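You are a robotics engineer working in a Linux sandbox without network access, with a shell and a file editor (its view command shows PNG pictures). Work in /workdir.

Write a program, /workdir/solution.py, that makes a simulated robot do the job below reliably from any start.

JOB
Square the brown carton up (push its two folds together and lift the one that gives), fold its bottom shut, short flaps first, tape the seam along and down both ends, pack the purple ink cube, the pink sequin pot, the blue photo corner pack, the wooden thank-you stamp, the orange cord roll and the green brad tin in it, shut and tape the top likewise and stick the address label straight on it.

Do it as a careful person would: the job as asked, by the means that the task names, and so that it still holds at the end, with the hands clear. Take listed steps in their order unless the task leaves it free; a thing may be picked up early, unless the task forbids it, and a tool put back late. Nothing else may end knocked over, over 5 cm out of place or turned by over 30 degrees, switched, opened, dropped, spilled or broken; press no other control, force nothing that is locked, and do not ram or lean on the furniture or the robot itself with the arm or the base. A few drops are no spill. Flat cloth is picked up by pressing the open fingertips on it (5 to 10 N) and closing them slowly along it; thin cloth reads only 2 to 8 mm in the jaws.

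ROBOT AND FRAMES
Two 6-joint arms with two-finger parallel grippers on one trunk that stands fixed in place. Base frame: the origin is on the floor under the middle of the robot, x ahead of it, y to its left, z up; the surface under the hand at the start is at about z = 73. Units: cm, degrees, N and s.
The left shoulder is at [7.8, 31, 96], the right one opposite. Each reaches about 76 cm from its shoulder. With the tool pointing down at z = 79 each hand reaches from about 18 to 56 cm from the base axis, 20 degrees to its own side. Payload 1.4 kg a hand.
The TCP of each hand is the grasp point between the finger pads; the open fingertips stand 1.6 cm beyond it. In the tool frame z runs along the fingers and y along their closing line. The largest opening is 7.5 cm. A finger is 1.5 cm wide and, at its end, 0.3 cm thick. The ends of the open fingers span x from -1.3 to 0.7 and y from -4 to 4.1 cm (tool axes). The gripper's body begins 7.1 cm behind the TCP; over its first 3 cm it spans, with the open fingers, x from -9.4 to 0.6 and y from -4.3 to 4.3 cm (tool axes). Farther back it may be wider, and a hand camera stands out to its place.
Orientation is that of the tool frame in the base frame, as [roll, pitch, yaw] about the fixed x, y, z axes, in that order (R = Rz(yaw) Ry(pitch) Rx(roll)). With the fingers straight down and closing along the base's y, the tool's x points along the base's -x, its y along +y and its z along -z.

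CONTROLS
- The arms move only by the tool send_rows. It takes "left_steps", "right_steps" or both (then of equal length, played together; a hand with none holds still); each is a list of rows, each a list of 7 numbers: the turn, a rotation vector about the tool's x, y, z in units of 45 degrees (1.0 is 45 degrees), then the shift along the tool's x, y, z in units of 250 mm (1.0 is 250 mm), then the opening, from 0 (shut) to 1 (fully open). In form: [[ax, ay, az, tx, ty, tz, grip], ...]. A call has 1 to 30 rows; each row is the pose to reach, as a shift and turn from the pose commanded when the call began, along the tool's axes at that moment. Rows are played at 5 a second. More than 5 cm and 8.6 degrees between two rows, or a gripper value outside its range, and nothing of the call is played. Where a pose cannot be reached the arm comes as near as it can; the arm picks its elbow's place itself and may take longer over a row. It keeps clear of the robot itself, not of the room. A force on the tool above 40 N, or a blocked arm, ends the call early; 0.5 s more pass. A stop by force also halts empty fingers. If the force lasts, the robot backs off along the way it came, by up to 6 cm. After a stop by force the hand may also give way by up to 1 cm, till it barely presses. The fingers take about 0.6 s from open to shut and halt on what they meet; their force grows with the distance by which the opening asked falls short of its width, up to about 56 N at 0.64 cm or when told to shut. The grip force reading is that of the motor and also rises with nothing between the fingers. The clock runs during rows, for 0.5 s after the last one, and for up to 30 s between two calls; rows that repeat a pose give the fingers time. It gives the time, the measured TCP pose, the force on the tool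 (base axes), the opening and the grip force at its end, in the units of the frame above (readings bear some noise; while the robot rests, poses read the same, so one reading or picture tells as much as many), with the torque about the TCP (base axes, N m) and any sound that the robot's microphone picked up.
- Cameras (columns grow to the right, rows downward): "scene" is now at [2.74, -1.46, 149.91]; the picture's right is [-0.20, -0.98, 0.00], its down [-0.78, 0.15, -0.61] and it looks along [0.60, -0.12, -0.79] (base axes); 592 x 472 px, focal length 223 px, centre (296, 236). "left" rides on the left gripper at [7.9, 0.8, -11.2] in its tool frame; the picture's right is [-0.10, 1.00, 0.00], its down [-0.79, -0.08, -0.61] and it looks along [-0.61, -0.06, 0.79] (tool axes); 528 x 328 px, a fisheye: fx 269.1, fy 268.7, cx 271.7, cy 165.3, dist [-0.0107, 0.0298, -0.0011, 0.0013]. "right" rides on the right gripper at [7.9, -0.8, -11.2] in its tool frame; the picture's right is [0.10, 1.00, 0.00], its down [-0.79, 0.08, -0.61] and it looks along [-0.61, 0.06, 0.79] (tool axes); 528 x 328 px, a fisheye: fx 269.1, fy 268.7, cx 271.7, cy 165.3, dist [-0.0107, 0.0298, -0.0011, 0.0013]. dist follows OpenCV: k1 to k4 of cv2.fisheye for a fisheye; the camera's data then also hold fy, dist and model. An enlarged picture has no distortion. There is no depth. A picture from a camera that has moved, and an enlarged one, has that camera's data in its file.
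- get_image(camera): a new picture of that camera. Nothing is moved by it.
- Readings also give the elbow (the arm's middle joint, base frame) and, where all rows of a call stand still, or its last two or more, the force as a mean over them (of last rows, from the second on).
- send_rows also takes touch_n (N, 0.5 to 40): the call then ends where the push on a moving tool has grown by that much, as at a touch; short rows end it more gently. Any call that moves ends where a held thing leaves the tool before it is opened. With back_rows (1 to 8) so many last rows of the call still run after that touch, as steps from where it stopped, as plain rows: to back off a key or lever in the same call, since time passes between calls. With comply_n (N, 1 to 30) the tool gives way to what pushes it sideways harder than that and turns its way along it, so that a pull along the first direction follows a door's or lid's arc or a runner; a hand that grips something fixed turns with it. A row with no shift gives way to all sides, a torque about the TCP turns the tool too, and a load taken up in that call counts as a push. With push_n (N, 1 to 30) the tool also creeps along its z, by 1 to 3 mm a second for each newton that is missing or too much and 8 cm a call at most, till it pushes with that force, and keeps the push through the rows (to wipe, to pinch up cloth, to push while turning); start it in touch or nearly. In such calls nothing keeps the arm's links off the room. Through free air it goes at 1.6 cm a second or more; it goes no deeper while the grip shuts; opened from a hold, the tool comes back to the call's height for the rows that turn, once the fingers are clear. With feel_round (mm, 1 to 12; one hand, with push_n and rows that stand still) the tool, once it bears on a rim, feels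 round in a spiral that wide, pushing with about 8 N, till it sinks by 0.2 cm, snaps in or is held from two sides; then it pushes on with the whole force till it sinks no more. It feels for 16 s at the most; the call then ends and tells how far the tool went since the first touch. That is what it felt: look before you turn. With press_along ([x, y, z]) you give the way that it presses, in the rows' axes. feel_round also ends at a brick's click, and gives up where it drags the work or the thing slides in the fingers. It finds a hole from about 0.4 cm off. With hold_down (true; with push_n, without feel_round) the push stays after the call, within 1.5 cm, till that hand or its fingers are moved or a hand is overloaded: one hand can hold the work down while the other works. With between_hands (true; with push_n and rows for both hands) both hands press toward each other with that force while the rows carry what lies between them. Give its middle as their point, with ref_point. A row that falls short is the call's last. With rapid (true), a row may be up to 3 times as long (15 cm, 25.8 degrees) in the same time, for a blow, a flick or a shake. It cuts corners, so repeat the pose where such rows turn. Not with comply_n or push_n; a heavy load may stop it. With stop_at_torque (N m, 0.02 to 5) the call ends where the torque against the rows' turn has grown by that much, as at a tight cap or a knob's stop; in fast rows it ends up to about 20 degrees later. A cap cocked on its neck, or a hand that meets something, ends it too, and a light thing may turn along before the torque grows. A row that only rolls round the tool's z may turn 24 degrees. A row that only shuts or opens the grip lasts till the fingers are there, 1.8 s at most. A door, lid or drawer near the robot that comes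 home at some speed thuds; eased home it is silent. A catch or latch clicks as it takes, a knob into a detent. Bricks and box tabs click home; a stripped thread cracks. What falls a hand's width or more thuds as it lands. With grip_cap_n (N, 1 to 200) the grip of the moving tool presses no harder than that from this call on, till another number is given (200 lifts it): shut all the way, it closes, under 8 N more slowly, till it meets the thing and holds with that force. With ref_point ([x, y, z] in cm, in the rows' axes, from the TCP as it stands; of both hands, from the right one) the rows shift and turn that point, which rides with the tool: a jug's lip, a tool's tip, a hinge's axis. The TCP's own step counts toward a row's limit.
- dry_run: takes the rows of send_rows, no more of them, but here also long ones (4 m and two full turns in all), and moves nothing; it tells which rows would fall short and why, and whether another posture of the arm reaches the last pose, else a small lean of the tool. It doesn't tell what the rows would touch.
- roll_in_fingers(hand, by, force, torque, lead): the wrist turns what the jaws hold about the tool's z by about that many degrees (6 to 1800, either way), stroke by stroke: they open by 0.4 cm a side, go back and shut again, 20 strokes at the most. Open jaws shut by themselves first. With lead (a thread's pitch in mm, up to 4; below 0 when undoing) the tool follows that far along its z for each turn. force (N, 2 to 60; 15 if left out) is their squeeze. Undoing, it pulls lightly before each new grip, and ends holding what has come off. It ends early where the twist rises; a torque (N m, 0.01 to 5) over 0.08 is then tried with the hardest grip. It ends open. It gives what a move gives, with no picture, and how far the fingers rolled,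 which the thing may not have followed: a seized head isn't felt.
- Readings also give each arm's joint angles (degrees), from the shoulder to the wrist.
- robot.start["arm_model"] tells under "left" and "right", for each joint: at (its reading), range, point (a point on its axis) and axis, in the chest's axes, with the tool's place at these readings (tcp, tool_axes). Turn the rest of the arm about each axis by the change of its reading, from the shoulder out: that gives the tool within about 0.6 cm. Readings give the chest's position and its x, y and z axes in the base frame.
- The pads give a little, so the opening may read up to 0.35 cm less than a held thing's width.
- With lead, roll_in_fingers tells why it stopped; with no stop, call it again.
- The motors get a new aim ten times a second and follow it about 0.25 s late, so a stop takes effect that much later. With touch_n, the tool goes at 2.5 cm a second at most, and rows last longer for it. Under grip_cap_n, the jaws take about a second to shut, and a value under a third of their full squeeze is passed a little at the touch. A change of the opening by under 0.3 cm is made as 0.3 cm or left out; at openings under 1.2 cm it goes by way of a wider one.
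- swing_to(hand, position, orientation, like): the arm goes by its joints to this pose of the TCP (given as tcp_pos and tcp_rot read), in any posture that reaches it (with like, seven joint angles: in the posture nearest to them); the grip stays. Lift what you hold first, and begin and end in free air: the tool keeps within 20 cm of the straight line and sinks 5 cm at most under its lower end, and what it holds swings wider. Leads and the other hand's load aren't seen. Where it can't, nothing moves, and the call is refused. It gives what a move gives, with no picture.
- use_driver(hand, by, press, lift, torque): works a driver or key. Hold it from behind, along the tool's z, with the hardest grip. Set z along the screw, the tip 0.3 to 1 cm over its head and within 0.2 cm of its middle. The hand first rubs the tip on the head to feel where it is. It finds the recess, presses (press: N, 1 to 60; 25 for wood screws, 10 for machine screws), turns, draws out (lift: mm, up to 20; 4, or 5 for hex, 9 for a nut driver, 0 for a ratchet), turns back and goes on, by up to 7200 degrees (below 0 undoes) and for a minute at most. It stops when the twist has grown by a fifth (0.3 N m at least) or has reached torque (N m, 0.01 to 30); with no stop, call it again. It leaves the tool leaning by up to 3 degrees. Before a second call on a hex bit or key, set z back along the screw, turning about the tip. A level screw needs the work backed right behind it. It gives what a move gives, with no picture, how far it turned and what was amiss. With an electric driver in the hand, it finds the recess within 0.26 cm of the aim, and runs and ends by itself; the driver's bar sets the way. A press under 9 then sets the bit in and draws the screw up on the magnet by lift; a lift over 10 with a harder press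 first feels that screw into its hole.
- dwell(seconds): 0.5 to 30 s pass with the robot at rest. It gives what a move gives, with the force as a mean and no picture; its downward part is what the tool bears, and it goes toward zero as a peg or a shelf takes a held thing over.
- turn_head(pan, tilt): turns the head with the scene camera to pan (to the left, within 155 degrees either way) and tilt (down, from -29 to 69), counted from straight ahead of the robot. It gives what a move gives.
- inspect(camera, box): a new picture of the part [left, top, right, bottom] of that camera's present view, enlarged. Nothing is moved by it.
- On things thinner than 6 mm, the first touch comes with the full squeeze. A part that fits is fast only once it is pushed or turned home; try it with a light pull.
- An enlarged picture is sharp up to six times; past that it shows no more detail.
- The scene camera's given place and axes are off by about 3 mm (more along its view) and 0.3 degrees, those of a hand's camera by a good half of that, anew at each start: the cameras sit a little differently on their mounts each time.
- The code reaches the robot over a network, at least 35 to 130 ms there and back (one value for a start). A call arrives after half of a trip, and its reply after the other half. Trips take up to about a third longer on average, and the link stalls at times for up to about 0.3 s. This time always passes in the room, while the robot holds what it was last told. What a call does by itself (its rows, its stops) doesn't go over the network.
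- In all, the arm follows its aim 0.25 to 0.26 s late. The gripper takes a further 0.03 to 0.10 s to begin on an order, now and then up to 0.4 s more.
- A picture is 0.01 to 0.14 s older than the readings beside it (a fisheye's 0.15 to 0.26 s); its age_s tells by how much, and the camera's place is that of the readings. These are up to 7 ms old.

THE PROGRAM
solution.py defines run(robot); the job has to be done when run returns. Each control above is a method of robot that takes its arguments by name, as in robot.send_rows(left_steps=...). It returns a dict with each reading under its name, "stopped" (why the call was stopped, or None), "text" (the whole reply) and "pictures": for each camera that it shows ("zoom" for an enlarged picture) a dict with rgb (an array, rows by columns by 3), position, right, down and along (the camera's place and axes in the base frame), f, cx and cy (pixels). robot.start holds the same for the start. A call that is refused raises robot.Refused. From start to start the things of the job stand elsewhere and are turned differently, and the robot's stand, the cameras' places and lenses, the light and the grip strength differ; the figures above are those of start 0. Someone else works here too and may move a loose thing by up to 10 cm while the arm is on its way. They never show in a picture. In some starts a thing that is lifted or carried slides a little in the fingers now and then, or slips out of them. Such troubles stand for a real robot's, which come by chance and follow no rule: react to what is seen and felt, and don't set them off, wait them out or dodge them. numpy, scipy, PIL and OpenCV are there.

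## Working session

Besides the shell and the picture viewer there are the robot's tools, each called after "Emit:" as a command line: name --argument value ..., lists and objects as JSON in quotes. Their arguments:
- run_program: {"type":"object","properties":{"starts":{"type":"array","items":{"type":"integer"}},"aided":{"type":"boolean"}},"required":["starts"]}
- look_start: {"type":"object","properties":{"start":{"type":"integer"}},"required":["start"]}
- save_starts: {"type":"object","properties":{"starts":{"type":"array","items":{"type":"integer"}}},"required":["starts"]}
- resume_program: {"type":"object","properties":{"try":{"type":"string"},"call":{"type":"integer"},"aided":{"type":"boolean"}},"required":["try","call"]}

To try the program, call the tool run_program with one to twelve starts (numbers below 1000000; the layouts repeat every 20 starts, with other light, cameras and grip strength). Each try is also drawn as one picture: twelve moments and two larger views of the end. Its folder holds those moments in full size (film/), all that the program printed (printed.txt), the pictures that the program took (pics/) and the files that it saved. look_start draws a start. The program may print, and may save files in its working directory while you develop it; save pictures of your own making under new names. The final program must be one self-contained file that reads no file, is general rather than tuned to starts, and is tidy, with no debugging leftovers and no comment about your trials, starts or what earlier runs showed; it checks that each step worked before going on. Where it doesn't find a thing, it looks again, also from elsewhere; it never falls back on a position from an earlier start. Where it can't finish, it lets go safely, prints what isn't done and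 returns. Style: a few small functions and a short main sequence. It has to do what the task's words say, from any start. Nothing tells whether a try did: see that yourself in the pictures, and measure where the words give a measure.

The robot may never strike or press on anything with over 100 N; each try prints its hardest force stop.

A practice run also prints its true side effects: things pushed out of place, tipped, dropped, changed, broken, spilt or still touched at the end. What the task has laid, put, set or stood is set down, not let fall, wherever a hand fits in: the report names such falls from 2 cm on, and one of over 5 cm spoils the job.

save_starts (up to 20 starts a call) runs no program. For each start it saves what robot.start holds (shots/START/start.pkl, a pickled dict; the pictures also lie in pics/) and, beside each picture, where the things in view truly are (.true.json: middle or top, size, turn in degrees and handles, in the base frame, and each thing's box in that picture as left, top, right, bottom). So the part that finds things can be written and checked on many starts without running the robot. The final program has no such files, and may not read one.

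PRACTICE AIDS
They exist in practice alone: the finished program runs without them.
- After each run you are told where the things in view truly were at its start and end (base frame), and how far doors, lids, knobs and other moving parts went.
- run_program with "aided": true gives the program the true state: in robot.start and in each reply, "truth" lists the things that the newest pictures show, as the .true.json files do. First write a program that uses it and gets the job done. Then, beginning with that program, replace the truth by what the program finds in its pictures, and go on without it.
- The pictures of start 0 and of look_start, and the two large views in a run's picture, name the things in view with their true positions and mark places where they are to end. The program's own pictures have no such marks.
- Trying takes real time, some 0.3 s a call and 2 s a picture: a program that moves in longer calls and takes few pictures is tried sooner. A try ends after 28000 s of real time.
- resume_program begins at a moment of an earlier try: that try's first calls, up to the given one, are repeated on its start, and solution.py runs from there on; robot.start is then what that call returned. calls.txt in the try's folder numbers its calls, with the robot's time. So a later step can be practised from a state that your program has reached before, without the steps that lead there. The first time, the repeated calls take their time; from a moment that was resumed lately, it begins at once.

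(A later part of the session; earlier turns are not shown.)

```bash
cd /workdir; cat see.py box.py
```

```text
from cam import *


# ---------------------------------------------------------------- finding things

HUB, ROLLER, ROLLER_RADIUS = vec(3.7, .85, 5.3), vec(14.1, -5, 2.85), 1.25
HANDLE_END = vec(-13, -1.7, 2.8)


def shades(picture):
    """Images of log brightness, warmth (red over blue) and greenness."""
    red, green, blue = np.log(cv2.GaussianBlur(picture["rgb"].astype(np.float32), (0, 0), .8) + 4).transpose(2, 0, 1)
    return green, red - blue, green - (red + blue) / 2


def sample(image, pixels):
    return ndimage.map_coordinates(image, np.moveaxis(pixels[..., ::-1], -1, 0), order=1, mode="nearest")


def search(score, guess, spread, first=4000, rounds=12):
    """The parameters near guess with the best score(parameters, coarseness), and that score."""
    random = np.random.default_rng(0)
    tried = guess + random.uniform(-1, 1, (first, len(guess))) * spread
    for coarseness in np.geomspace(1, .15, rounds):
        scores = score(tried, coarseness)
        best = tried[np.argsort(-scores)[:20]]
        width = np.minimum(best.std(0), np.asarray(spread) * .2) + np.asarray(spread) * .01 * coarseness
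        others = best[random.integers(0, 20, 300) * random.integers(0, 2, 300)]
        others = others + random.normal(size=others.shape) * width * random.random((300, 1)) * 2
        tried = np.concatenate([best, guess + np.clip(others - guess, -1.3 * np.array(spread), 1.3 * np.array(spread))])
    return best[0], score(best[:1], .5)[0]


def contrast(picture, image, points, outward):
    """How clearly the image is higher inside an outline than outside, on average over the outline's points."""
    inner, outer = (sample(image, project(picture, points + s * outward)) for s in (-1, 1))
    return np.tanh(inner - outer).mean(-1)


def ring(first=0, last=345, count=24):
    return rot(Z, np.linspace(first, last, count)) @ X


def find_rectangle(picture, image, z, half, guess, spread, sides=(0, 1, 2, 3), band=1.6, first=12000):
    """(x, y, yaw) of a level rectangle that is higher in the image than its surroundings by 1, and how well it fits."""
    outward = np.repeat(vec(-X, Y, X, -Y)[list(sides)], 12, 0)
    outline = (outward + np.cross(Z, outward) * np.tile(np.linspace(-.9, .9, 12), len(sides))[:, None]) * (*half, 0)

    def score(poses, coarseness):
        places, turns = np.column_stack([poses[:, :2], np.full(len(poses), z)])[:, None], rot(Z, -poses[:, 2])
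        return contrast(picture, image, places + outline @ turns, band * coarseness * outward @ turns)

    return search(score, guess, spread, first)


def blobs(mask, least):
    """The pixels (column, row) of each connected part of the mask, the largest first."""
    labels, count = ndimage.label(ndimage.binary_opening(mask))
    sizes = np.bincount(labels.ravel(), minlength=2)[1:]
    return [np.argwhere(labels == i + 1)[:, ::-1].astype(float) for i in np.argsort(-sizes) if sizes[i] >= least]


def gun_colours(picture):
    """Where the picture is teal, like the gun's hub and handle, and where orange, like its tape; strong light pales both."""
    light, warmth, greenness = shades(picture)
    vivid = np.interp(light, (5.1, 5.5), (1, .45))
    return (warmth < -.55 * vivid) & (greenness > .12 * vivid) & (greenness < .55), (warmth > .55 * vivid) & (greenness > .04)


def find_gun(picture):
    """Origin and axes of the tape gun on the table, from its teal hub within the roll and its teal handle, or None."""
    teal, orange = gun_colours(picture)
    handle = np.array(list(itertools.product(range(-15, -3), (-2.8, -1.7, -.6), (1.4, 2.9, 4.4)))) - HUB
    turns = rot(Z, np.arange(-180, 180, .5))
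    for part in blobs(teal, 100):
        centre, width, _ = cv2.minAreaRect(np.float32(at_height(picture, part, TABLE + 5.4)[:, :2]))
        hub = vec(*centre, TABLE + HUB[2])
        if 5 < min(width) <= max(width) < 9 and sample(orange * 1., project(picture, hub + 4.6 * ring())).mean() > .45:
            fits = ndimage.gaussian_filter1d(sample(teal * 1., project(picture, hub + handle @ turns.transpose(0, 2, 1))).mean(1), 4)
            if fits.max() > .2:
                return hub - turns[fits.argmax()] @ HUB, turns[fits.argmax()]
    return None


def find_overturned_gun(picture):
    """Origin and axes of the gun with its plate up, from the teal end of its handle and the roll in line with that, or None."""
    teal, orange = gun_colours(picture)
    best, most, near_roll = None, .13, np.concatenate([18 * X + radius * ring() for radius in (2.5, 5, 7)])
    for part in blobs(teal, 60):
        points = at_height(picture, part, TABLE + HANDLE_END[2])
        middle = points.mean(0)
        for axes in rot(Z, heading(np.linalg.svd(points - middle, full_matrices=False)[2][0]) + vec(0, 180)):
            first, last = np.percentile((points - middle) @ axes @ X, (3, 97))
            share = sample(orange * 1., project(picture, middle + (first * X + near_roll) @ axes.T)).mean() * min(last - first, 8) / 8
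            if 5.5 < last - first < 16 and share > most:
                over = axes @ rot(X, 180)
                best, most = (middle + (first + 2.6) * axes @ X - over @ HANDLE_END, over), share
    return best


def fit_pose(picture, outlines, origin, axes, spread):
    """Origin and axes, near these, at which a thing's outlines (image, points, outward) fit best, and how well."""
    def moved(changes):
        return origin + changes[..., :3], Rotation.from_rotvec(changes[..., 3:], degrees=True).as_matrix() @ axes

    def score(changes, coarseness):
        origins, turned = moved(changes)
        turned = turned.transpose(0, 2, 1)
        fits = [contrast(picture, image, origins[:, None] + points @ turned, outward @ turned * coarseness)
                for image, points, outward in outlines]
        return np.mean(fits, 0) - ((changes / spread) ** 2).sum(1) * .009

    change, fit = search(score, np.zeros(6), spread, 12000, 24)
    note("pose", change, fit * 100)
    return *moved(change), fit


def find_held_gun(picture, origin, axes):
    """Origin and axes of the gun in the hand, which are near these, from the outlines of its hub, tape and roller."""
    light, warmth, _ = shades(picture)
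    rim = unit(np.cross((origin + axes @ ROLLER - picture["position"]) @ axes, Z))
    rim, span = rim * np.sign(rim[0]), np.linspace(vec(10.5, -.65, 2.85), vec(13, -5.55, 2.85), 10)
    outlines = [(warmth / .6, HUB + 3.85 * ring(), -ring())] * 2
    outlines += [(-light / .5, ROLLER + 2.45 * Z + 1.2 * ring(), ring()),
                 (warmth / .5, span + 2.42 * Z, Z[None]), (warmth / .5, span - 2.42 * Z, -Z[None]),
                 (warmth / .5, ROLLER + 1.27 * rim + np.linspace(-2, 2, 10)[:, None] * Z, rim[None])]
    *seen, fit = fit_pose(picture, outlines, origin, axes, (2.5, 2.5, 2.5, 5.5, 5.5, 5.5))
    return seen if fit > .66 else (origin, axes)


def find_label(picture, guess, spread):
    """Middle and axes of the label on its feeder; x runs along the label, away from its free end."""
    (x, y, yaw), fit = find_rectangle(picture, shades(picture)[0] / .6, TABLE + 7.5, (5.7, 3.8), guess, spread, band=.9)
    if fit < .55:
        raise Failed("the label is not in view")
    return vec(x, y, TABLE + 7.5), rot(Z, yaw)


class Room:
    """The table and the things round the carton."""

    def __init__(self, picture):
        light, warmth, _ = shades(picture)
        grid = np.stack(np.meshgrid(np.arange(15, 60, .25), np.arange(-70, 30), [TABLE], indexing="ij"), -1)[:, :, 0]
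        profile = np.median(sample(light, project(picture, grid)), 1)
        self.edge = 16.3 + np.argmax(profile[4:] - profile[:-4]) / 4
        self.warmth = np.percentile(sample(warmth, project(picture, grid[grid[:, 0, 0] > self.edge])), 40)
        self.gun = find_gun(picture)
        if not self.gun:
            raise Failed("the tape gun is not in view")
        self.label = find_label(picture, vec(self.edge + 28, 12, 0), (14, 18, 35))
        (x, y, yaw), _ = find_rectangle(picture, -light / .6, TABLE + .8, (7.9, 11.6), vec(self.edge + 13, 16, 0), (12, 18, 90), first=24000)
        self.tray = block((x, y, TABLE), (7.9, 11.6, 1), rot(Z, yaw))
        coolness = np.maximum(self.warmth + .03 - warmth, 0) / .12
        (x, y, yaw), _ = find_rectangle(picture, coolness, TABLE, (2, 21), vec(self.edge + 42, -18, 0), (12, 22, 30), (0, 0, 0, 1, 3), 1.2)
        leaning = rot(Z, yaw) @ rot(Y, 30)
        self.card = block(vec(x, y, TABLE) + leaning @ vec(-.1, 0, 13.8), (2, 22, 16), leaning)
        self.packed, self.gun_there = False, True

    def things(self):
        """The card, the label on its feeder and the tape gun, unless it is in the hand."""
        (label, along), (origin, axes) = self.label, self.gun
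        things = [self.card, block(label + along @ vec(2.6, 0, -3.8), (5.9, 6, 3.8), along), block(label, (5.7, 3.8, .1), along)]
        if self.gun_there:
            things += [block(origin + axes @ vec(3.7, .85, 2.7), (5, 2.1, 2.8), axes @ rot(Z, a)) for a in (0, 45, 90, 135)]
            things += [block(origin + axes @ vec(-8.9, -1.7, 2.9), (6.5, 1.2, 1.7), axes),
                       block(origin + axes @ vec(12, -2.5, 2.8), (4.5, 1.5, 2.8), axes @ rot(Z, -55))]
        return things

    def blocks(self):
        """What the arms have to keep clear of, but for the carton: the table first."""
        tray, _, across, _ = self.tray
        return [block((self.edge + 50, 0, TABLE - 10), (51, 100, 10)), *BODY, block((80, 66, 100), (50, 20, 50)),
                self.tray, block(tray, (6.1, 10, 1 if self.packed else 3.4), across), *self.things()]
from see import *


# ---------------------------------------------------------------- the carton

LONG, WIDE, HIGH, FLAP, CARD = 22.0, 15.0, 10.1, 7.5, .35
FLAT, LYING, BOTTOM_UP, LYING_TAPED, UPRIGHT = range(5)
OPEN, HALF_SHUT, AJAR, SHUT = (0, 0, 0, 0), (0, 0, 90, 90), (50, 50, 90, 90), (90, 90, 90, 90)


class Carton:
    """The carton on the table: x runs away from the robot, y along its long walls, z up from the table."""

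    def __init__(self, x, y, yaw, stance, flaps=OPEN, skew=0.0):
        self.foot, self.yaw, self.axes = vec(x, y, TABLE), yaw, rot(Z, yaw)
        self.stance, self.flaps, self.skew, self.progress = stance, flaps, skew, (stance, sum(flaps))
        self.rim = HIGH + FLAP * (stance == BOTTOM_UP)
        self.top = self.rim + .3

    def folded(self, flaps):
        return Carton(*self.foot[:2], self.yaw, self.stance, flaps)

    def toward(self, other, share):
        return Carton(*(self.foot + (other.foot - self.foot) * share)[:2], self.yaw + (other.yaw - self.yaw) * share, self.stance)

    def off(self, other):
        """How far it is from the other place: the distance, plus 0.4 cm for each degree."""
        return np.linalg.norm(self.foot - other.foot) + .4 * abs(self.yaw - other.yaw)

    def at(self, x, y, z):
        return self.foot + self.axes @ vec(x, y, z)

    def box(self, low, high):
        low, high = vec(*low), vec(*high)
        return block(self.at(*(low + high) / 2), (high - low) / 2, self.axes)

    def blocks(self):
        """The room that the carton takes."""
        if self.stance == FLAT:
            return [self.box((-12.6, -26, 0), (12.6, 11, 1.2 + WIDE * sin(self.skew)))]
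        if self.stance in (LYING, LYING_TAPED):
            return [self.box((-12.6, -11.4, 0), (12.6 if self.stance == LYING else 5.4, 11.4, 15.7))]
        return [self.box((-7.9, -11.4, 0), (7.9, 11.4, self.top + FLAP * cos(min(self.flaps))))]


def panels(stance, shapes):
    """Corners of the four walls and their flaps, hinge first, for rows of (x, y, yaw, skew, four flap angles)."""
    outward, reach = vec(-X, X, Y, -Y), vec(WIDE, WIDE, LONG, LONG)[:, None] / 2 + CARD
    along = np.cross(Z, outward) * (reach[::-1] - .2)
    low = FLAP if stance in (LYING, BOTTOM_UP) else .2
    rim = np.broadcast_to(outward * reach + (low + HIGH) * Z, (len(shapes), 4, 3))
    flaps = FLAP * (cos(shapes[:, 4:, None]) * Z - sin(shapes[:, 4:, None]) * outward)
    quads = np.concatenate([np.stack([rim - along, rim + along, rim + along + way, rim - along + way], 2)
                            for way in (-(low + HIGH) * Z, flaps)], 1)
    quads[..., 1] += quads[..., 0] * sin(shapes[:, 3, None, None])
    if stance in (LYING, LYING_TAPED):
        quads = (quads - (low + HIGH / 2) * Z) @ rot(Y, 90) + (WIDE / 2 + CARD) * Z
    if stance == FLAT:
        sheets = vec(((-12.6, -11, .9), (-12.6, 10.9, .9), (12.6, 10.9, .9), (12.6, -4, .9)),
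                     ((12.6, -4, .9), (12.6, -25.9, .9), (-12.6, -25.9, .9), (-12.6, -11, .9)))
        quads = sheets + np.multiply.outer(WIDE * sin(np.abs(shapes[:, 3])), np.outer((0, 0, 0, 1, 1, 1, 1, 0), Z).reshape(2, 4, 3))
    return quads @ rot(Z, -shapes[:, 2])[:, None] + (shapes[:, :3] * (1, 1, 0) + TABLE * Z)[:, None, None]


def in_sight(eye, points, quads):
    """Which points are hidden from the eye by none of the quadrangles."""
    sides = np.stack(np.broadcast_arrays((quads[:, 1] - quads[:, 0]), quads[:, 3] - quads[:, 0], unit(points - eye)[:, None]), -1)
    u, v, depth = np.moveaxis((np.linalg.pinv(sides) @ (points[:, None] - quads[:, 0])[..., None])[..., 0], -1, 0)
    return ~((np.abs(u - .5) < .51) & (np.abs(v - .5) < .51) & (depth > .7)).any(1)


def find_carton(picture, guess, reach, table):
    """The carton near the guess, and how well its edges fit those in the picture that border on something warmer than the table."""
    light, warmth, _ = shades(picture)
    brown = np.maximum(np.clip((warmth - table - .03) / .08, 0, 1), np.clip((light - 5.1) * 2, 0, .6))
    eye, shape = picture["position"], vec(*guess.foot[:2], guess.yaw, 0, *guess.flaps)
    edges = [(panel, side, (side + 1) % 4, t) for panel in range(8) for side in range(4)
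             if side or panel > 3 and guess.flaps[panel - 4]
             for t in np.linspace(.12, .88, 4 if side % 2 else 9 - panel % 4 // 2 * 3)]
    if guess.stance == FLAT:
        edges = [(panel, side, side + 1, t) for panel in (0, 1) for side in range(3) for t in np.linspace(.06, .94, 6 + side % 2 * 6)]

    def outline(shapes, chosen):
        quads, (panel, first, last) = panels(guess.stance, shapes), chosen[:, :3].T.astype(int)
        ways = quads[:, panel, last] - quads[:, panel, first]
        return quads[:, panel, first] + ways * chosen[:, 3:], ways

    flat = guess.stance == FLAT
    for band, spread, count in ((1.6, (reach, reach, 3 * reach, 12 * flat, 0, 0, 0, 0), 1300 + (2 + 2 * flat) * int(reach) ** 3),
                                (.9, (1, 1, 4, 8, 20, 20, 20, 20), 1000)):
        chosen = np.array(edges)
        if not flat:
            chosen = chosen[in_sight(eye, outline(shape[None], chosen)[0][0], panels(guess.stance, shape[None])[0])]

        def score(shapes, coarseness):
            points, ways = outline(shapes, chosen)
            across = unit(np.cross(ways, points - eye)) * band * coarseness
            pixels = project(picture, np.stack([points - across, points + across]))
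            steps = [np.diff(sample(image, pixels), axis=0)[0] / size for image, size in ((light, .5), (warmth, .13))]
            fits = np.tanh(np.hypot(*steps)) * (.2 + .8 * sample(brown, pixels).max(0))
            return fits.mean(1) - np.abs(shapes[:, 3:] - (0, *guess.flaps)).sum(1) * 3e-4

        shape, fit = search(score, shape, spread, count, 16)
    return Carton(*shape[:3], guess.stance, guess.flaps, abs(shape[3])), fit


# ---------------------------------------------------------------- what all steps share

class Job:
    """The arms, the head camera and what is known of the table."""

    def __init__(self, robot):
        self.arms, self.tries = Arms(robot), 0

    def look_round(self):
        for hand in HANDS:
            self.arms.travel(hand, forward(hand, PARK[hand])[:2], 1, [block((50, 0, TABLE - 10), (100, 100, 20))])
        for pan, tilt in ((-15, 55), (-25, 50), (-5, 60)):
            self.eye = Eye(self.arms, pan, tilt)
            try:
                self.room = Room(self.eye.look(corners(vec(48, -15, TABLE), (32, 55, 0))))
                self.gun_home = self.gun_stand = self.room.gun
                return self.locate(Carton(self.room.edge + 18, -17, 0, FLAT), reach=18)
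            except Failed as failure:
                print("Looking again:", failure)
        raise Failed("the things of the job are not all in view")

    def look_at_carton(self, guesses, reach):
        return self.eye.look(np.concatenate([corners(middle, half + (reach / 2 + 2, reach / 2 + 2, 1), axes)
                                             for guess in guesses for middle, half, axes, _ in guess.blocks()]))

    def locate(self, *guesses, reach=12):
        """Find the carton as the one of these guesses that fits a new picture best."""
        found = []
        for reach, enough in ((reach, .66), (22, .52)):
            picture = self.look_at_carton(guesses, reach)
            found += [find_carton(picture, guess, each, self.room.warmth) for guess in guesses for each in (2, reach)]
            carton, fit = max(found, key=lambda each: each[1])
            seen(carton, picture, guesses, [f for _, f in found])
            if fit > enough:
                self.carton = carton
                return
        raise Failed("the carton is not in view")

    def confirm(self):
        """See that the carton has stayed where it was while the hands came."""
        picture = self.look_at_carton([self.carton], 12)
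        (_, here), (carton, there) = (find_carton(picture, self.carton, reach, self.room.warmth) for reach in (.5, 12))
        seen(carton, picture, [self.carton], [there]); note("confirm", here * 100, there * 100)
        if there > max(.52, here + .05) and carton.off(self.carton) > 3.5:
            raise Failed("the carton has been moved")

    def locate_gun(self):
        views = (self.room.gun[0] + 3 * Z, (24, 22, 3)), (vec(48, -25, TABLE), (32, 55, 0))
        for find, view in itertools.product((find_gun, find_overturned_gun), views):
            gun = find(self.eye.look(corners(*view)))
            if gun:
                self.room.gun = gun
                return gun
        raise Failed("the tape gun is not in view")

    def blocks(self):
        return self.room.blocks() + self.carton.blocks()

    def travel(self, hand, goal, grip):
        self.arms.travel(hand, goal, grip, self.blocks())

    def park(self, *hands):
        for hand in hands or HANDS:
            goal = forward(hand, PARK[hand])[:2]
            if np.linalg.norm(self.arms.aim[hand][0] - goal[0]) > 1:
                self.travel(hand, goal, self.arms.grip[hand])

    def beside_tray(self, x, y, yaw, stance):
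        """The carton at this place, or as much farther right as keeps it off the tray."""
        tray = self.room.tray
        while True:
            carton = Carton(x, y, yaw, stance)
            room, = carton.blocks()
            if min(clearance(corners(*a[:3]), 0, [b]) for a, b in ((room, tray), (tray, room))) > 2.3:
                return carton
            y -= .5

    def lying_place(self):
        """Where the carton can lean to the left, and the left hand gets at its near end."""
        carton = self.carton
        return Carton(np.clip(carton.foot[0], max(42, self.room.edge + 12), 51), -22.5, np.clip(carton.yaw, -10, 0), LYING)

    def middle_place(self, stance):
        """Where both hands reach into the carton."""
        far = max(0, self.room.edge - 32)
        return self.beside_tray(41 + 1.1 * far, -15.5 + .5 * far, 3 + 1.8 * far, stance)

    def taping_place(self, stance):
        """Where the right arm passes the left one with the gun."""
        return self.beside_tray(max(42, self.room.edge + 11), -18.5, 37, stance)

    def packing_place(self):
        """Where the right hand fits into the carton either way round."""
        return Carton(max(42, self.room.edge + 10), -25, 7, UPRIGHT)
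```

```bash
cd /workdir; cat job.py
```

```text
from box import *


# ---------------------------------------------------------------- squaring the carton up

TIP = vec(-.25, 0, 1.6)
CORNER = vec(.5, 0, 1.6)
PAD = vec(.5, -3.75, 1.6)
FOLD_TIPS = {"left": CORNER, "right": PAD}


def placed(point, axes, at):
    """The tool pose that puts the tool's point `at` on this point."""
    return point - axes @ at, axes


def fold(angle, inward=0.0):
    """Where the right fold is, from the middle of the lowest wall, when the walls stand at this angle."""
    return vec(0, -LONG / 2 - (WIDE - inward) * cos(angle), CARD + (WIDE - inward) * sin(angle))


def left_of_fold(carton, x=0, lean=35, pitch=30):
    return [placed(carton.at(x, y, 0), tool(carton.yaw, -lean, pitch), CORNER) for y in (12.3, 11)]


def stand_tips(job, goals):
    """Stand the fingertips on the table in these poses (position, axes, grip); the heights that they read there."""
    arms = job.arms
    for hand, (p, axes, grip) in goals.items():
        job.travel(hand, (p + 6 * Z, axes), grip)
    job.confirm()
    arms.play({hand: [(p + 1.3 * Z, axes)] for hand, (p, axes, _) in goals.items()}, 2)
    arms.settle({hand: (p + .9 * Z, axes) for hand, (p, axes, _) in goals.items()}, .25)
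    return {hand: arms.touch_down(hand, FOLD_TIPS[hand]) for hand in goals}


def make_room(job):
    """Push the flat carton to the right, if the left hand cannot lean beside it."""
    arms, carton, blocks = job.arms, job.carton, job.room.blocks()

    def poses(lean, pitch, roll):
        return [placed(carton.at(0, y, z), tool(carton.yaw, -lean, pitch, roll), TIP) for y, z in ((12.4 + roll / 130, 0), (4, 0), (4, 4))]

    if hardship("left", [left_of_fold(carton)], 0, blocks, room=2)[0] > 0:
        start, end, _ = poses(*easiest("left", ((-8, 0, 8, 16), range(10, 61, 4), (0, 90)), poses, 0, blocks,
                                       lambda lean, pitch, roll: abs(lean - 8) + pitch / 5 + roll / 9))
        stand_tips(job, {"left": (*start, 0)})
        for by in (.65 * Z, end[0] - start[0], 4 * Z):
            arms.shift(1, left=by)
        job.locate(Carton(*carton.at(0, -7.3, 0)[:2], carton.yaw, FLAT))


def take_folds(job):
    """Stand a fingertip beside each fold of the flat carton; the heights that they read on the table."""
    carton, blocks = job.carton, job.room.blocks()

    def left(*slant):
        return left_of_fold(carton, *slant)

    def right(x, lean, pitch):
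        axes = tool(carton.yaw, lean, pitch)
        poses = [placed(carton.at(x, 0, 0) + carton.axes @ shift, axes, PAD) for shift in (-27.2 * Y, fold(14), fold(90), fold(145))]
        return poses + [braced("right", *poses[1], (19 * carton.axes @ Y, PAD))]

    places = 0, -2, 2, -3.5, 3.5
    first = easiest("left", (places, (35, 28), (20, 30, 40)), left, 0, blocks, lambda x, lean, pitch: abs(x) * 2 - lean + abs(pitch - 30) / 5)
    second = easiest("right", (places, (20, 16, 12), (20, 30, 40, 50)), right, 1, blocks, lambda x, lean, pitch: abs(x) * 2 - lean * 2 + pitch / 3)
    return stand_tips(job, {"left": (*left(*first)[0], 0), "right": (*right(*second)[0], 1)})


def meet_folds(job, heights):
    """Bring the fingertips against the folds at these heights; the right hand's pose at the touch."""
    arms, along = job.arms, job.carton.axes @ Y

    def errors():
        return {hand: np.clip(heights[hand] - arms.point(hand, at)[2], -.5, 1) * Z for hand, at in FOLD_TIPS.items()}

    def lag():
        p, axes = arms.aim["right"]
        return (p + axes @ PAD - arms.point("right", PAD)) @ along

    for _ in range(3):
        arms.shift(**errors())
    arms.shift(.5, left=-1.3 * along, right=.4 * along + errors()["right"])
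    arms.shift(left=errors()["left"] - .5 * Z, right=.7 * errors()["right"])
    free = lag()
    for _ in range(10):
        arms.shift(right=.4 * along + .7 * errors()["right"] * (lag() - free < .25))
        note("meet", lag() - free, arms.point("right", PAD)[2] - heights["right"], arms.force("right"), arms.force("left"))
        if lag() - free > .6:
            return arms.aim["right"][0] - (lag() - free) * along, arms.aim["right"][1]
    raise Failed("the fingers do not meet the folds")


def moved_with(pose, old, new):
    """A hand's pose after it has gone along with the carton from an old place to a new one."""
    turn = new.axes @ old.axes.T
    return new.foot + turn @ (pose[0] - old.foot), turn @ pose[1]


def pushing(carton, touch, angle, force):
    """The right hand's pose that pushes on its fold when the walls stand at this angle; touch is that pose less fold(angle)."""
    return braced("right", touch[0] + carton.axes @ fold(angle), touch[1], (force * carton.axes @ Y, PAD))


def pop_open(job, touch, rest):
    """Push the folds together while lifting the right one, from the angle at which the walls rest."""
    arms, carton, along, more = job.arms, job.carton, job.carton.axes @ Y, 0
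    for rise in (2, 5, 8, 8, 8, 11, 14, 17, *range(23, 63 - int(rest), 6), 62 - rest):
        angle = rest + rise
        p, axes = pushing(carton, touch, angle, np.interp(angle, (2, 6, 11, 17, 35, 55), (2, 7, 19, 19, 10, 6)))
        arms.play({"right": [(p + more * np.interp(angle, (20, 60), (1, .3)) * along, axes)]}, 1.5, 3)
        lack = np.interp(angle, (4, 10, 18, 35, 55), (0, 14, 13, 7, 4)) + arms.force("right") @ along
        more = min(more + np.clip(lack / 8, 0, .6), 3)
        note(angle, wall_angle(), "more", float(more), arms.force("right") @ carton.axes, arms.force("left") @ carton.axes, arms.point("right", PAD)[2])
    span = np.linalg.norm(arms.point("right", PAD) - arms.point("left", CORNER))
    note("span", span)
    if span > 34.5:
        arms.play({"right": [pushing(carton, touch, angle, force) for angle, force in ((40, 2), (20, 3), (rest + 6, 3), (rest + 4, -1))]}, 1.5, 3)
        raise Failed("the carton does not open")


def carry_open(job, touch, goal):
    """Take the half open carton to the goal between the fingertips, raising its walls to past upright."""
    arms, start = job.arms, job.carton
    arms.shift(1.5, left=2 * Z)
    foot, paths = arms.aim["left"], {"left": [], "right": []}
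    for share in np.linspace(0, 1, 11)[1:]:
        place = start.toward(goal, min(1, share * 1.25))
        paths["left"].append(moved_with((foot[0] + share * Z, foot[1]), start, place))
        paths["right"].append(pushing(place, moved_with((touch[0] - .3 * share * Z, touch[1]), start, place), 64 + 34 * share, 6))
    arms.play(paths, 1.5, 3)
    show(arms, "98", "right", at=PAD); state()
    for _ in range(4):
        if arms.force("right")[2] < 5:
            arms.shift(right=-.25 * Z)
    show(arms, "press", "right", at=PAD); state()
    arms.shift(left=arms.aim["left"][1] @ vec(0, 0, -8) + 6 * Z)
    job.carton = goal
    job.park("left")


def lean_over(job, start, end):
    """With a fingertip bearing on the top of the lying carton, lean its walls from start to end and let them back."""
    arms, carton, step = job.arms, job.carton, 4.5
    axes, lowest = arms.aim["right"][1], arms.point("right", PAD)[2] - WIDE * (sin(start) - sin(end))
    way_back = []
    for angle in np.arange(start, end + 3 * step, step):
        wall = carton.axes @ vec(0, -cos(angle), sin(angle))
        way_back.insert(0, (arms.aim["right"][0] + wall * (1 + abs(end - angle) / 40), axes))
        easing = np.clip((arms.force("right") @ wall - 7) / 25, -.2, .5)
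        arms.shift(right=carton.axes @ (fold(angle + step) - fold(angle)) + easing * wall)
        note("lean", angle + step, wall_angle(), arms.force("right"), arms.point("right", PAD)[2] - lowest)
        if arms.point("right", PAD)[2] < lowest + .35 or angle > 115 and np.linalg.norm(arms.force("right")) > 12:
            break
    arms.call("dwell", seconds=30)
    state()
    arms.play({"right": way_back + [(way_back[-1][0] + 4 * Z, axes)]}, 1.5)


def square_up(job, goal):
    """Open the flat carton into a tube, and bend its creases so far that they spring back to square."""
    make_room(job)
    rest = job.carton.skew + 2 if job.carton.skew > 5 else 2
    floor = take_folds(job)
    rise = WIDE * (sin(rest) - sin(2)) + (1, .85, 1.15)[job.tries % 3]
    p, axes = meet_folds(job, {"left": floor["left"] + .2, "right": floor["right"] + rise})
    touch = p - job.carton.axes @ fold(rest), axes
    pop_open(job, touch, rest)
    carry_open(job, touch, goal)
    lean_over(job, 95, 134)


# ---------------------------------------------------------------- turning the carton over

HEEL = vec(-1, 0, 1.6)
MIDDLE = {BOTTOM_UP: FLAP + HIGH / 2, LYING_TAPED: CARD + WIDE / 2, UPRIGHT: (CARD + HIGH) / 2}
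SQUEEZE = 9.0


def cone(spread, swing):
    """A tool that points to the right, but for a spread toward ahead (swing 0) or down (swing 90)."""
    slant = vec(cos(swing), 0, -sin(swing))
    z, x = sin(spread) * slant - cos(spread) * Y, cos(spread) * slant + sin(spread) * Y
    return np.column_stack([x, np.cross(z, x), z])


def stand_up(job, goal):
    """Pinch the upper flap of the carton's open end, lift it, and roll the carton onto its other end as goal."""
    arms, carton, blocks = job.arms, job.carton, job.room.blocks()
    height, depth = 1.5 * CARD + WIDE, MIDDLE[goal.stance] + HIGH / 2
    first = carton.at(-HIGH / 2, 0, height)
    rolling = [goal.at(*(rot(Y, tilt) @ vec(-depth, 0, height) - (WIDE / 2 + CARD) * X)) for tilt in (65, 72, 78, 84, 90)]
    top = TABLE + np.hypot(depth, height) + 1.3
    hinges = [first]
    for t, rise in ((.15, .4), (.3, .75), (.5, 1), (.75, 1), (1, .9)):
        hinges.append((first + (rolling[0] - first) * t) * (1, 1, 0) + Z * (first[2] + (top - first[2]) * rise))
    hinges += rolling
    yaws = np.interp(range(11), (0, 5), (carton.yaw, goal.yaw))

    def poses(spread, swing, y):
        swings = np.interp(range(11), (0, 2, 5, 6, 10), (swing, swing + 5, 76, 77, 86))
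        path = [placed(hinge + rot(Z, yaw) @ (rot(Y, angle) @ vec(-4.3, y, 0)), rot(Z, yaw) @ cone(spread, angle), TIP)
                for hinge, yaw, angle in zip(hinges, yaws, swings)]
        edge, slant = carton.at(-HIGH / 2 - FLAP, y, height + .7), carton.axes @ rot(Y, swing) @ X
        return [placed(edge + deep * slant, path[0][1], TIP) for deep in (-3, 3.2)] + path

    path = poses(*easiest("left", ((40, 50, 60, 70), (20, 28, 36), (0, 2.5, 5)), poses, .8, blocks,
                          lambda spread, swing, y: abs(spread - 50) / 5 + swing / 2 + y))
    job.travel("left", path[0], .8)
    arms.settle({"left": path[0]}, .3)
    sag = arms.aim["left"][0] - path[0][0]
    path = [(p + sag, axes) for p, axes in path]
    arms.play({"left": path[1:2]}, 1.5)
    arms.play({"left": [(*path[1], .4), (*path[2], .1), (*path[2], 0), (*path[2], 0)]}, 1)
    note(arms.opening("left")); state()
    for part in (path[3:5], path[5:8], path[8:9], path[9:]):
        arms.play({"left": part}, 1.5, 4)
        note(arms.force("left")); state()
    p, axes = path[-1]
    arms.play({"left": [(p, axes, .5), (p + goal.axes @ vec(-.8, 0, .6), axes, .9),
                        (p + goal.axes @ vec(-1, 1, 1.2), axes, .9), (p + goal.axes @ vec(-.8, 4, 6), axes, .9)]}, 1.5)
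    state()
    job.carton = goal


def quarter_turn(job, goal):
    """Take the taped carton between two fingertips, off its middle, so that it swings over as it is lifted."""
    arms, carton, blocks = job.arms, job.carton, job.room.blocks()
    spot = vec(-4.5, 0, -.2) if carton.stance == BOTTOM_UP else vec(-4, 0, -.2)
    start, end = carton.at(*spot + MIDDLE[carton.stance] * Z), goal.at(*rot(Y, 90) @ spot + MIDDLE[goal.stance] * Z)
    top = TABLE + np.hypot(start[2] - TABLE, end[2] - TABLE) + 1.8
    way = [start, start + 1.5 * Z, start * (1, 1, 0) + (top - 2) * Z]
    way += [(start + (end - 5 * goal.axes @ X - start) * t) * (1, 1, 0) + top * Z for t in (.2, .6, 1)]
    way += [end + goal.axes @ vec(x, 0, z) for x, z in ((-3, top - 2 - end[2]), (-1, 2), (-.4, 1), (0, .4), (0, -.2))]
    frames = rot(Z, np.interp(range(len(way)), (2, 5), (carton.yaw, goal.yaw)))

    def holding(hand, depth, lean, pitch):
        return [placed(p + axes @ Y * SIDE[hand] * (LONG / 2 + CARD - depth), axes @ tool(0, -SIDE[hand] * lean, pitch),
                       CORNER if pitch > 0 else HEEL) for p, axes in zip(way, frames)]

    slants = {hand: easiest(hand, ((45, 50, 55, 65), (-25, -12, 12, 25, 38, 50, 55, 60)),
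                            lambda *slant: holding(hand, 0, *slant) + holding(hand, -3, *slant)[::len(way) - 1],
                            0, blocks, lambda lean, pitch: abs(pitch) / 3 + abs(lean - 55) / 5) for hand in HANDS}

    def squeeze(depth, i, force):
        arms.play({hand: [braced(hand, *holding(hand, depth, *slants[hand])[i], (-SIDE[hand] * force * frames[i] @ Y, TIP))]
                   for hand in HANDS}, 1, 3)
        note(round(depth, 1), arms.force("left"), arms.force("right"), *[(arms.point(h, TIP) - way[i]) @ frames[i] for h in HANDS], brief(), *extra(arms.reading))
        return (arms.force("left") - arms.force("right")) @ frames[i] @ Y / 2

    for hand in HANDS:
        job.travel(hand, holding(hand, -3, *slants[hand])[0], 0)
    squeeze(-1.5, 0, 0)
    for depth in np.arange(0, 2.1, .4):
        if squeeze(depth, 0, 2) > 3:
            break
    for i in (0, *range(len(way))):
        push = squeeze(depth, i, SQUEEZE)
        if push < 3 or i > 7 and (arms.force("left") + arms.force("right"))[2] > 7:
            break
        depth += np.clip((SQUEEZE - push) / 15, -.3, .3)
    squeeze(depth, i, 0)
    squeeze(-3, i, 0)
    job.carton = goal


def slide(job, goal):
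    """Pinch a long flap, from above if it stands and from its end if it is ajar, and slide the carton to the goal."""
    arms, carton = job.arms, job.carton
    ajar = carton.flaps[0]
    places, grip = [carton.toward(goal, share) for share in (0, 0, .25, .5, .75, 1, 1)], .5 if ajar else .8

    def poses(side, lean, y, roll):
        flap = rot(Y, -side * ajar)
        pinch = vec(side * (WIDE + CARD) / 2, y, carton.rim) + flap @ Z * (5.6 if ajar else 4.5)
        axes = flap @ tool(0, -lean, 0, roll)
        back = -5 * axes @ Z if ajar else 6 * Z
        return [placed(place.at(*pinch + out * back), place.axes @ axes, TIP) for place, out in zip(places, (1, 0, 0, 0, 0, 0, 1))]

    options = ((-1, 1), (55, 65, 75), (8.8,), (90, -90)) if ajar else ((-1,), (20, 30, 40, 50), (0, 3, 6), (90,))
    path = poses(*easiest("left", options, poses, grip, job.room.blocks(), lambda side, lean, y, roll: lean / 5 + y))
    job.travel("left", path[0], grip)
    job.confirm()
    arms.settle({"left": path[0]}, .3)
    sag = arms.aim["left"][0] - path[0][0]
    path = [(p + sag, axes) for p, axes in path]
    arms.play({"left": path[1:2]}, 1.5)
    arms.play({"left": [(*path[1], grip) for grip in (.4, .3, .15, 0, 0)]})
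    note("pinch", arms.opening("left"), arms.force("left"), brief())
    arms.play({"left": path[2:-1]}, 1, 3)
    note("slid", arms.opening("left"), arms.force("left"), brief())
    arms.jaws(left=grip - .2)
    arms.play({"left": path[-1:]}, 1.5)
    job.carton = goal


# ---------------------------------------------------------------- shutting an end

def on_flap(hinge, outward, angle, radius):
    """A point on the outer face of a flap that is folded by this angle."""
    return hinge + (CARD * cos(angle) - radius * sin(angle)) * outward + (radius * cos(angle) + CARD * sin(angle)) * Z


def fold_short_flaps(job, goal):
    """Fold both short flaps in as far as they go and hold them there, so that they spring back to level."""
    arms, carton, blocks = job.arms, job.carton, job.room.blocks()
    rim = carton.rim
    long_flaps = [carton.box((s * 7.7 - .2, -11, 0), (s * 7.7 + .2, 11, rim + FLAP)) for s in (1, -1)]

    def arc(hand, pitch, angles=(-18, 90, 135)):
        outward = SIDE[hand] * carton.axes @ Y
        axes = tool(carton.yaw, -30 * SIDE[hand], pitch, 90 * SIDE[hand])
        return [placed(on_flap(carton.at(0, SIDE[hand] * LONG / 2, rim - CARD), outward, angle, 5.6), axes, TIP) for angle in angles]

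    pitch = {hand: easiest(hand, ((0, 4, 8, 12, 16),), lambda pitch: arc(hand, pitch), .6, blocks + long_flaps,
                           lambda pitch: pitch * 2, room=1)[0] for hand in HANDS}
    for hand in HANDS:
        job.travel(hand, arc(hand, pitch[hand], [-35])[0], .6)
    offsets = {hand: np.zeros(3) for hand in HANDS}
    for angle in (-20, -10, 0, 6, 12, 18, 24, 32, 40, 50, 60, 70, 80, 90, 100, 110, 118, 125, 130, 135, 140):
        arms.track({hand: arc(hand, pitch[hand], [angle])[0] for hand in HANDS}, dict.fromkeys(HANDS, TIP), offsets)
        if angle < 45 or angle in (90, 140): note(angle, *[arms.force(h) @ carton.axes for h in HANDS], *[offsets[h] @ carton.axes for h in HANDS], flaps_now())
        if max(np.linalg.norm(arms.force(hand)) for hand in HANDS) > 14:
            if angle < 120:
                raise Failed("the short flaps do not fold")
            break
    arms.call("dwell", seconds=20)
    arms.play({hand: arc(hand, pitch[hand], range(120, 29, -15)) for hand in HANDS}, 2)
    arms.shift(left=3 * Z, right=3 * Z)
    job.carton = goal


def fold_long_flaps(job, goal):
    """Fold both long flaps down together under the fingers' sloping sides, so that the carton does not slide, and hold them a while."""
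    arms, carton = job.arms, job.carton

    def pose(hand, angle, above, lean, pitch, roll):
        slope = min(26, 90 - angle)
        x = (WIDE + CARD) / 2 - FLAP * sin(angle) + 2.1 * cos(slope)
        z = carton.top + FLAP * cos(angle) - 2.1 * sin(slope) + above
        return placed(carton.at(SIDE[hand] * x, SIDE[hand] * 2, z), tool(carton.yaw, -SIDE[hand] * lean, pitch, roll + 180 * (hand == "left")), HEEL)

    slants = {hand: easiest(hand, ((48, 52, 56), range(0, 13, 4), (-6, -12, -18, -24)),
                            lambda *slant: [pose(hand, angle, above, *slant) for angle, above in ((-10, 2), (90, 0))],
                            0, job.room.blocks(), lambda lean, pitch, roll: lean / 2 + 4 * pitch + abs(roll + 12)) for hand in HANDS}

    def poses(angle, above=0):
        return {hand: pose(hand, angle, above, *slants[hand]) for hand in HANDS}

    for hand, above in poses(-10, 2.5).items():
        job.travel(hand, above, 0)
    job.confirm()
    tips, offsets = dict.fromkeys(HANDS, HEEL), dict.fromkeys(HANDS, np.zeros(3))
    arms.track(poses(-10, 1.3), tips, offsets)
    for angle in (-10, -4, 1, 6, 11, 16, 21, 27, 34, 41, 47, 53, 60, 68, 76, 83, 88, 90):
        before = dict(offsets)
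        arms.track(poses(angle), tips, offsets)
        for hand in HANDS * (angle > 55):
            flap = carton.axes @ vec(-SIDE[hand] * sin(angle), 0, cos(angle))
            excess = arms.force(hand) @ flap - np.interp(angle, (60, 90), (4, 2))
            outward = (offsets[hand] - before[hand]) @ flap
            offsets[hand] = offsets[hand] + flap * (min(max(outward, excess / 14), .5) - outward)
        note(angle, *[arms.force(h) @ carton.axes for h in HANDS], *[(arms.point(h, HEEL) - poses(angle)[h][0] - poses(angle)[h][1] @ HEEL) @ carton.axes for h in HANDS], brief())
        if max(np.linalg.norm(arms.force(hand)) for hand in HANDS) > 25:
            if angle < 75:
                raise Failed("the long flaps do not fold")
            break
    arms.call("dwell", seconds=20)
    for way_back in ((80, .5), (62, 1), (40, 2)):
        arms.play({hand: [back] for hand, back in poses(*way_back).items()}, 1.5)
        note("back", arms.force("left"), arms.force("right"), brief())
    job.carton = goal
```

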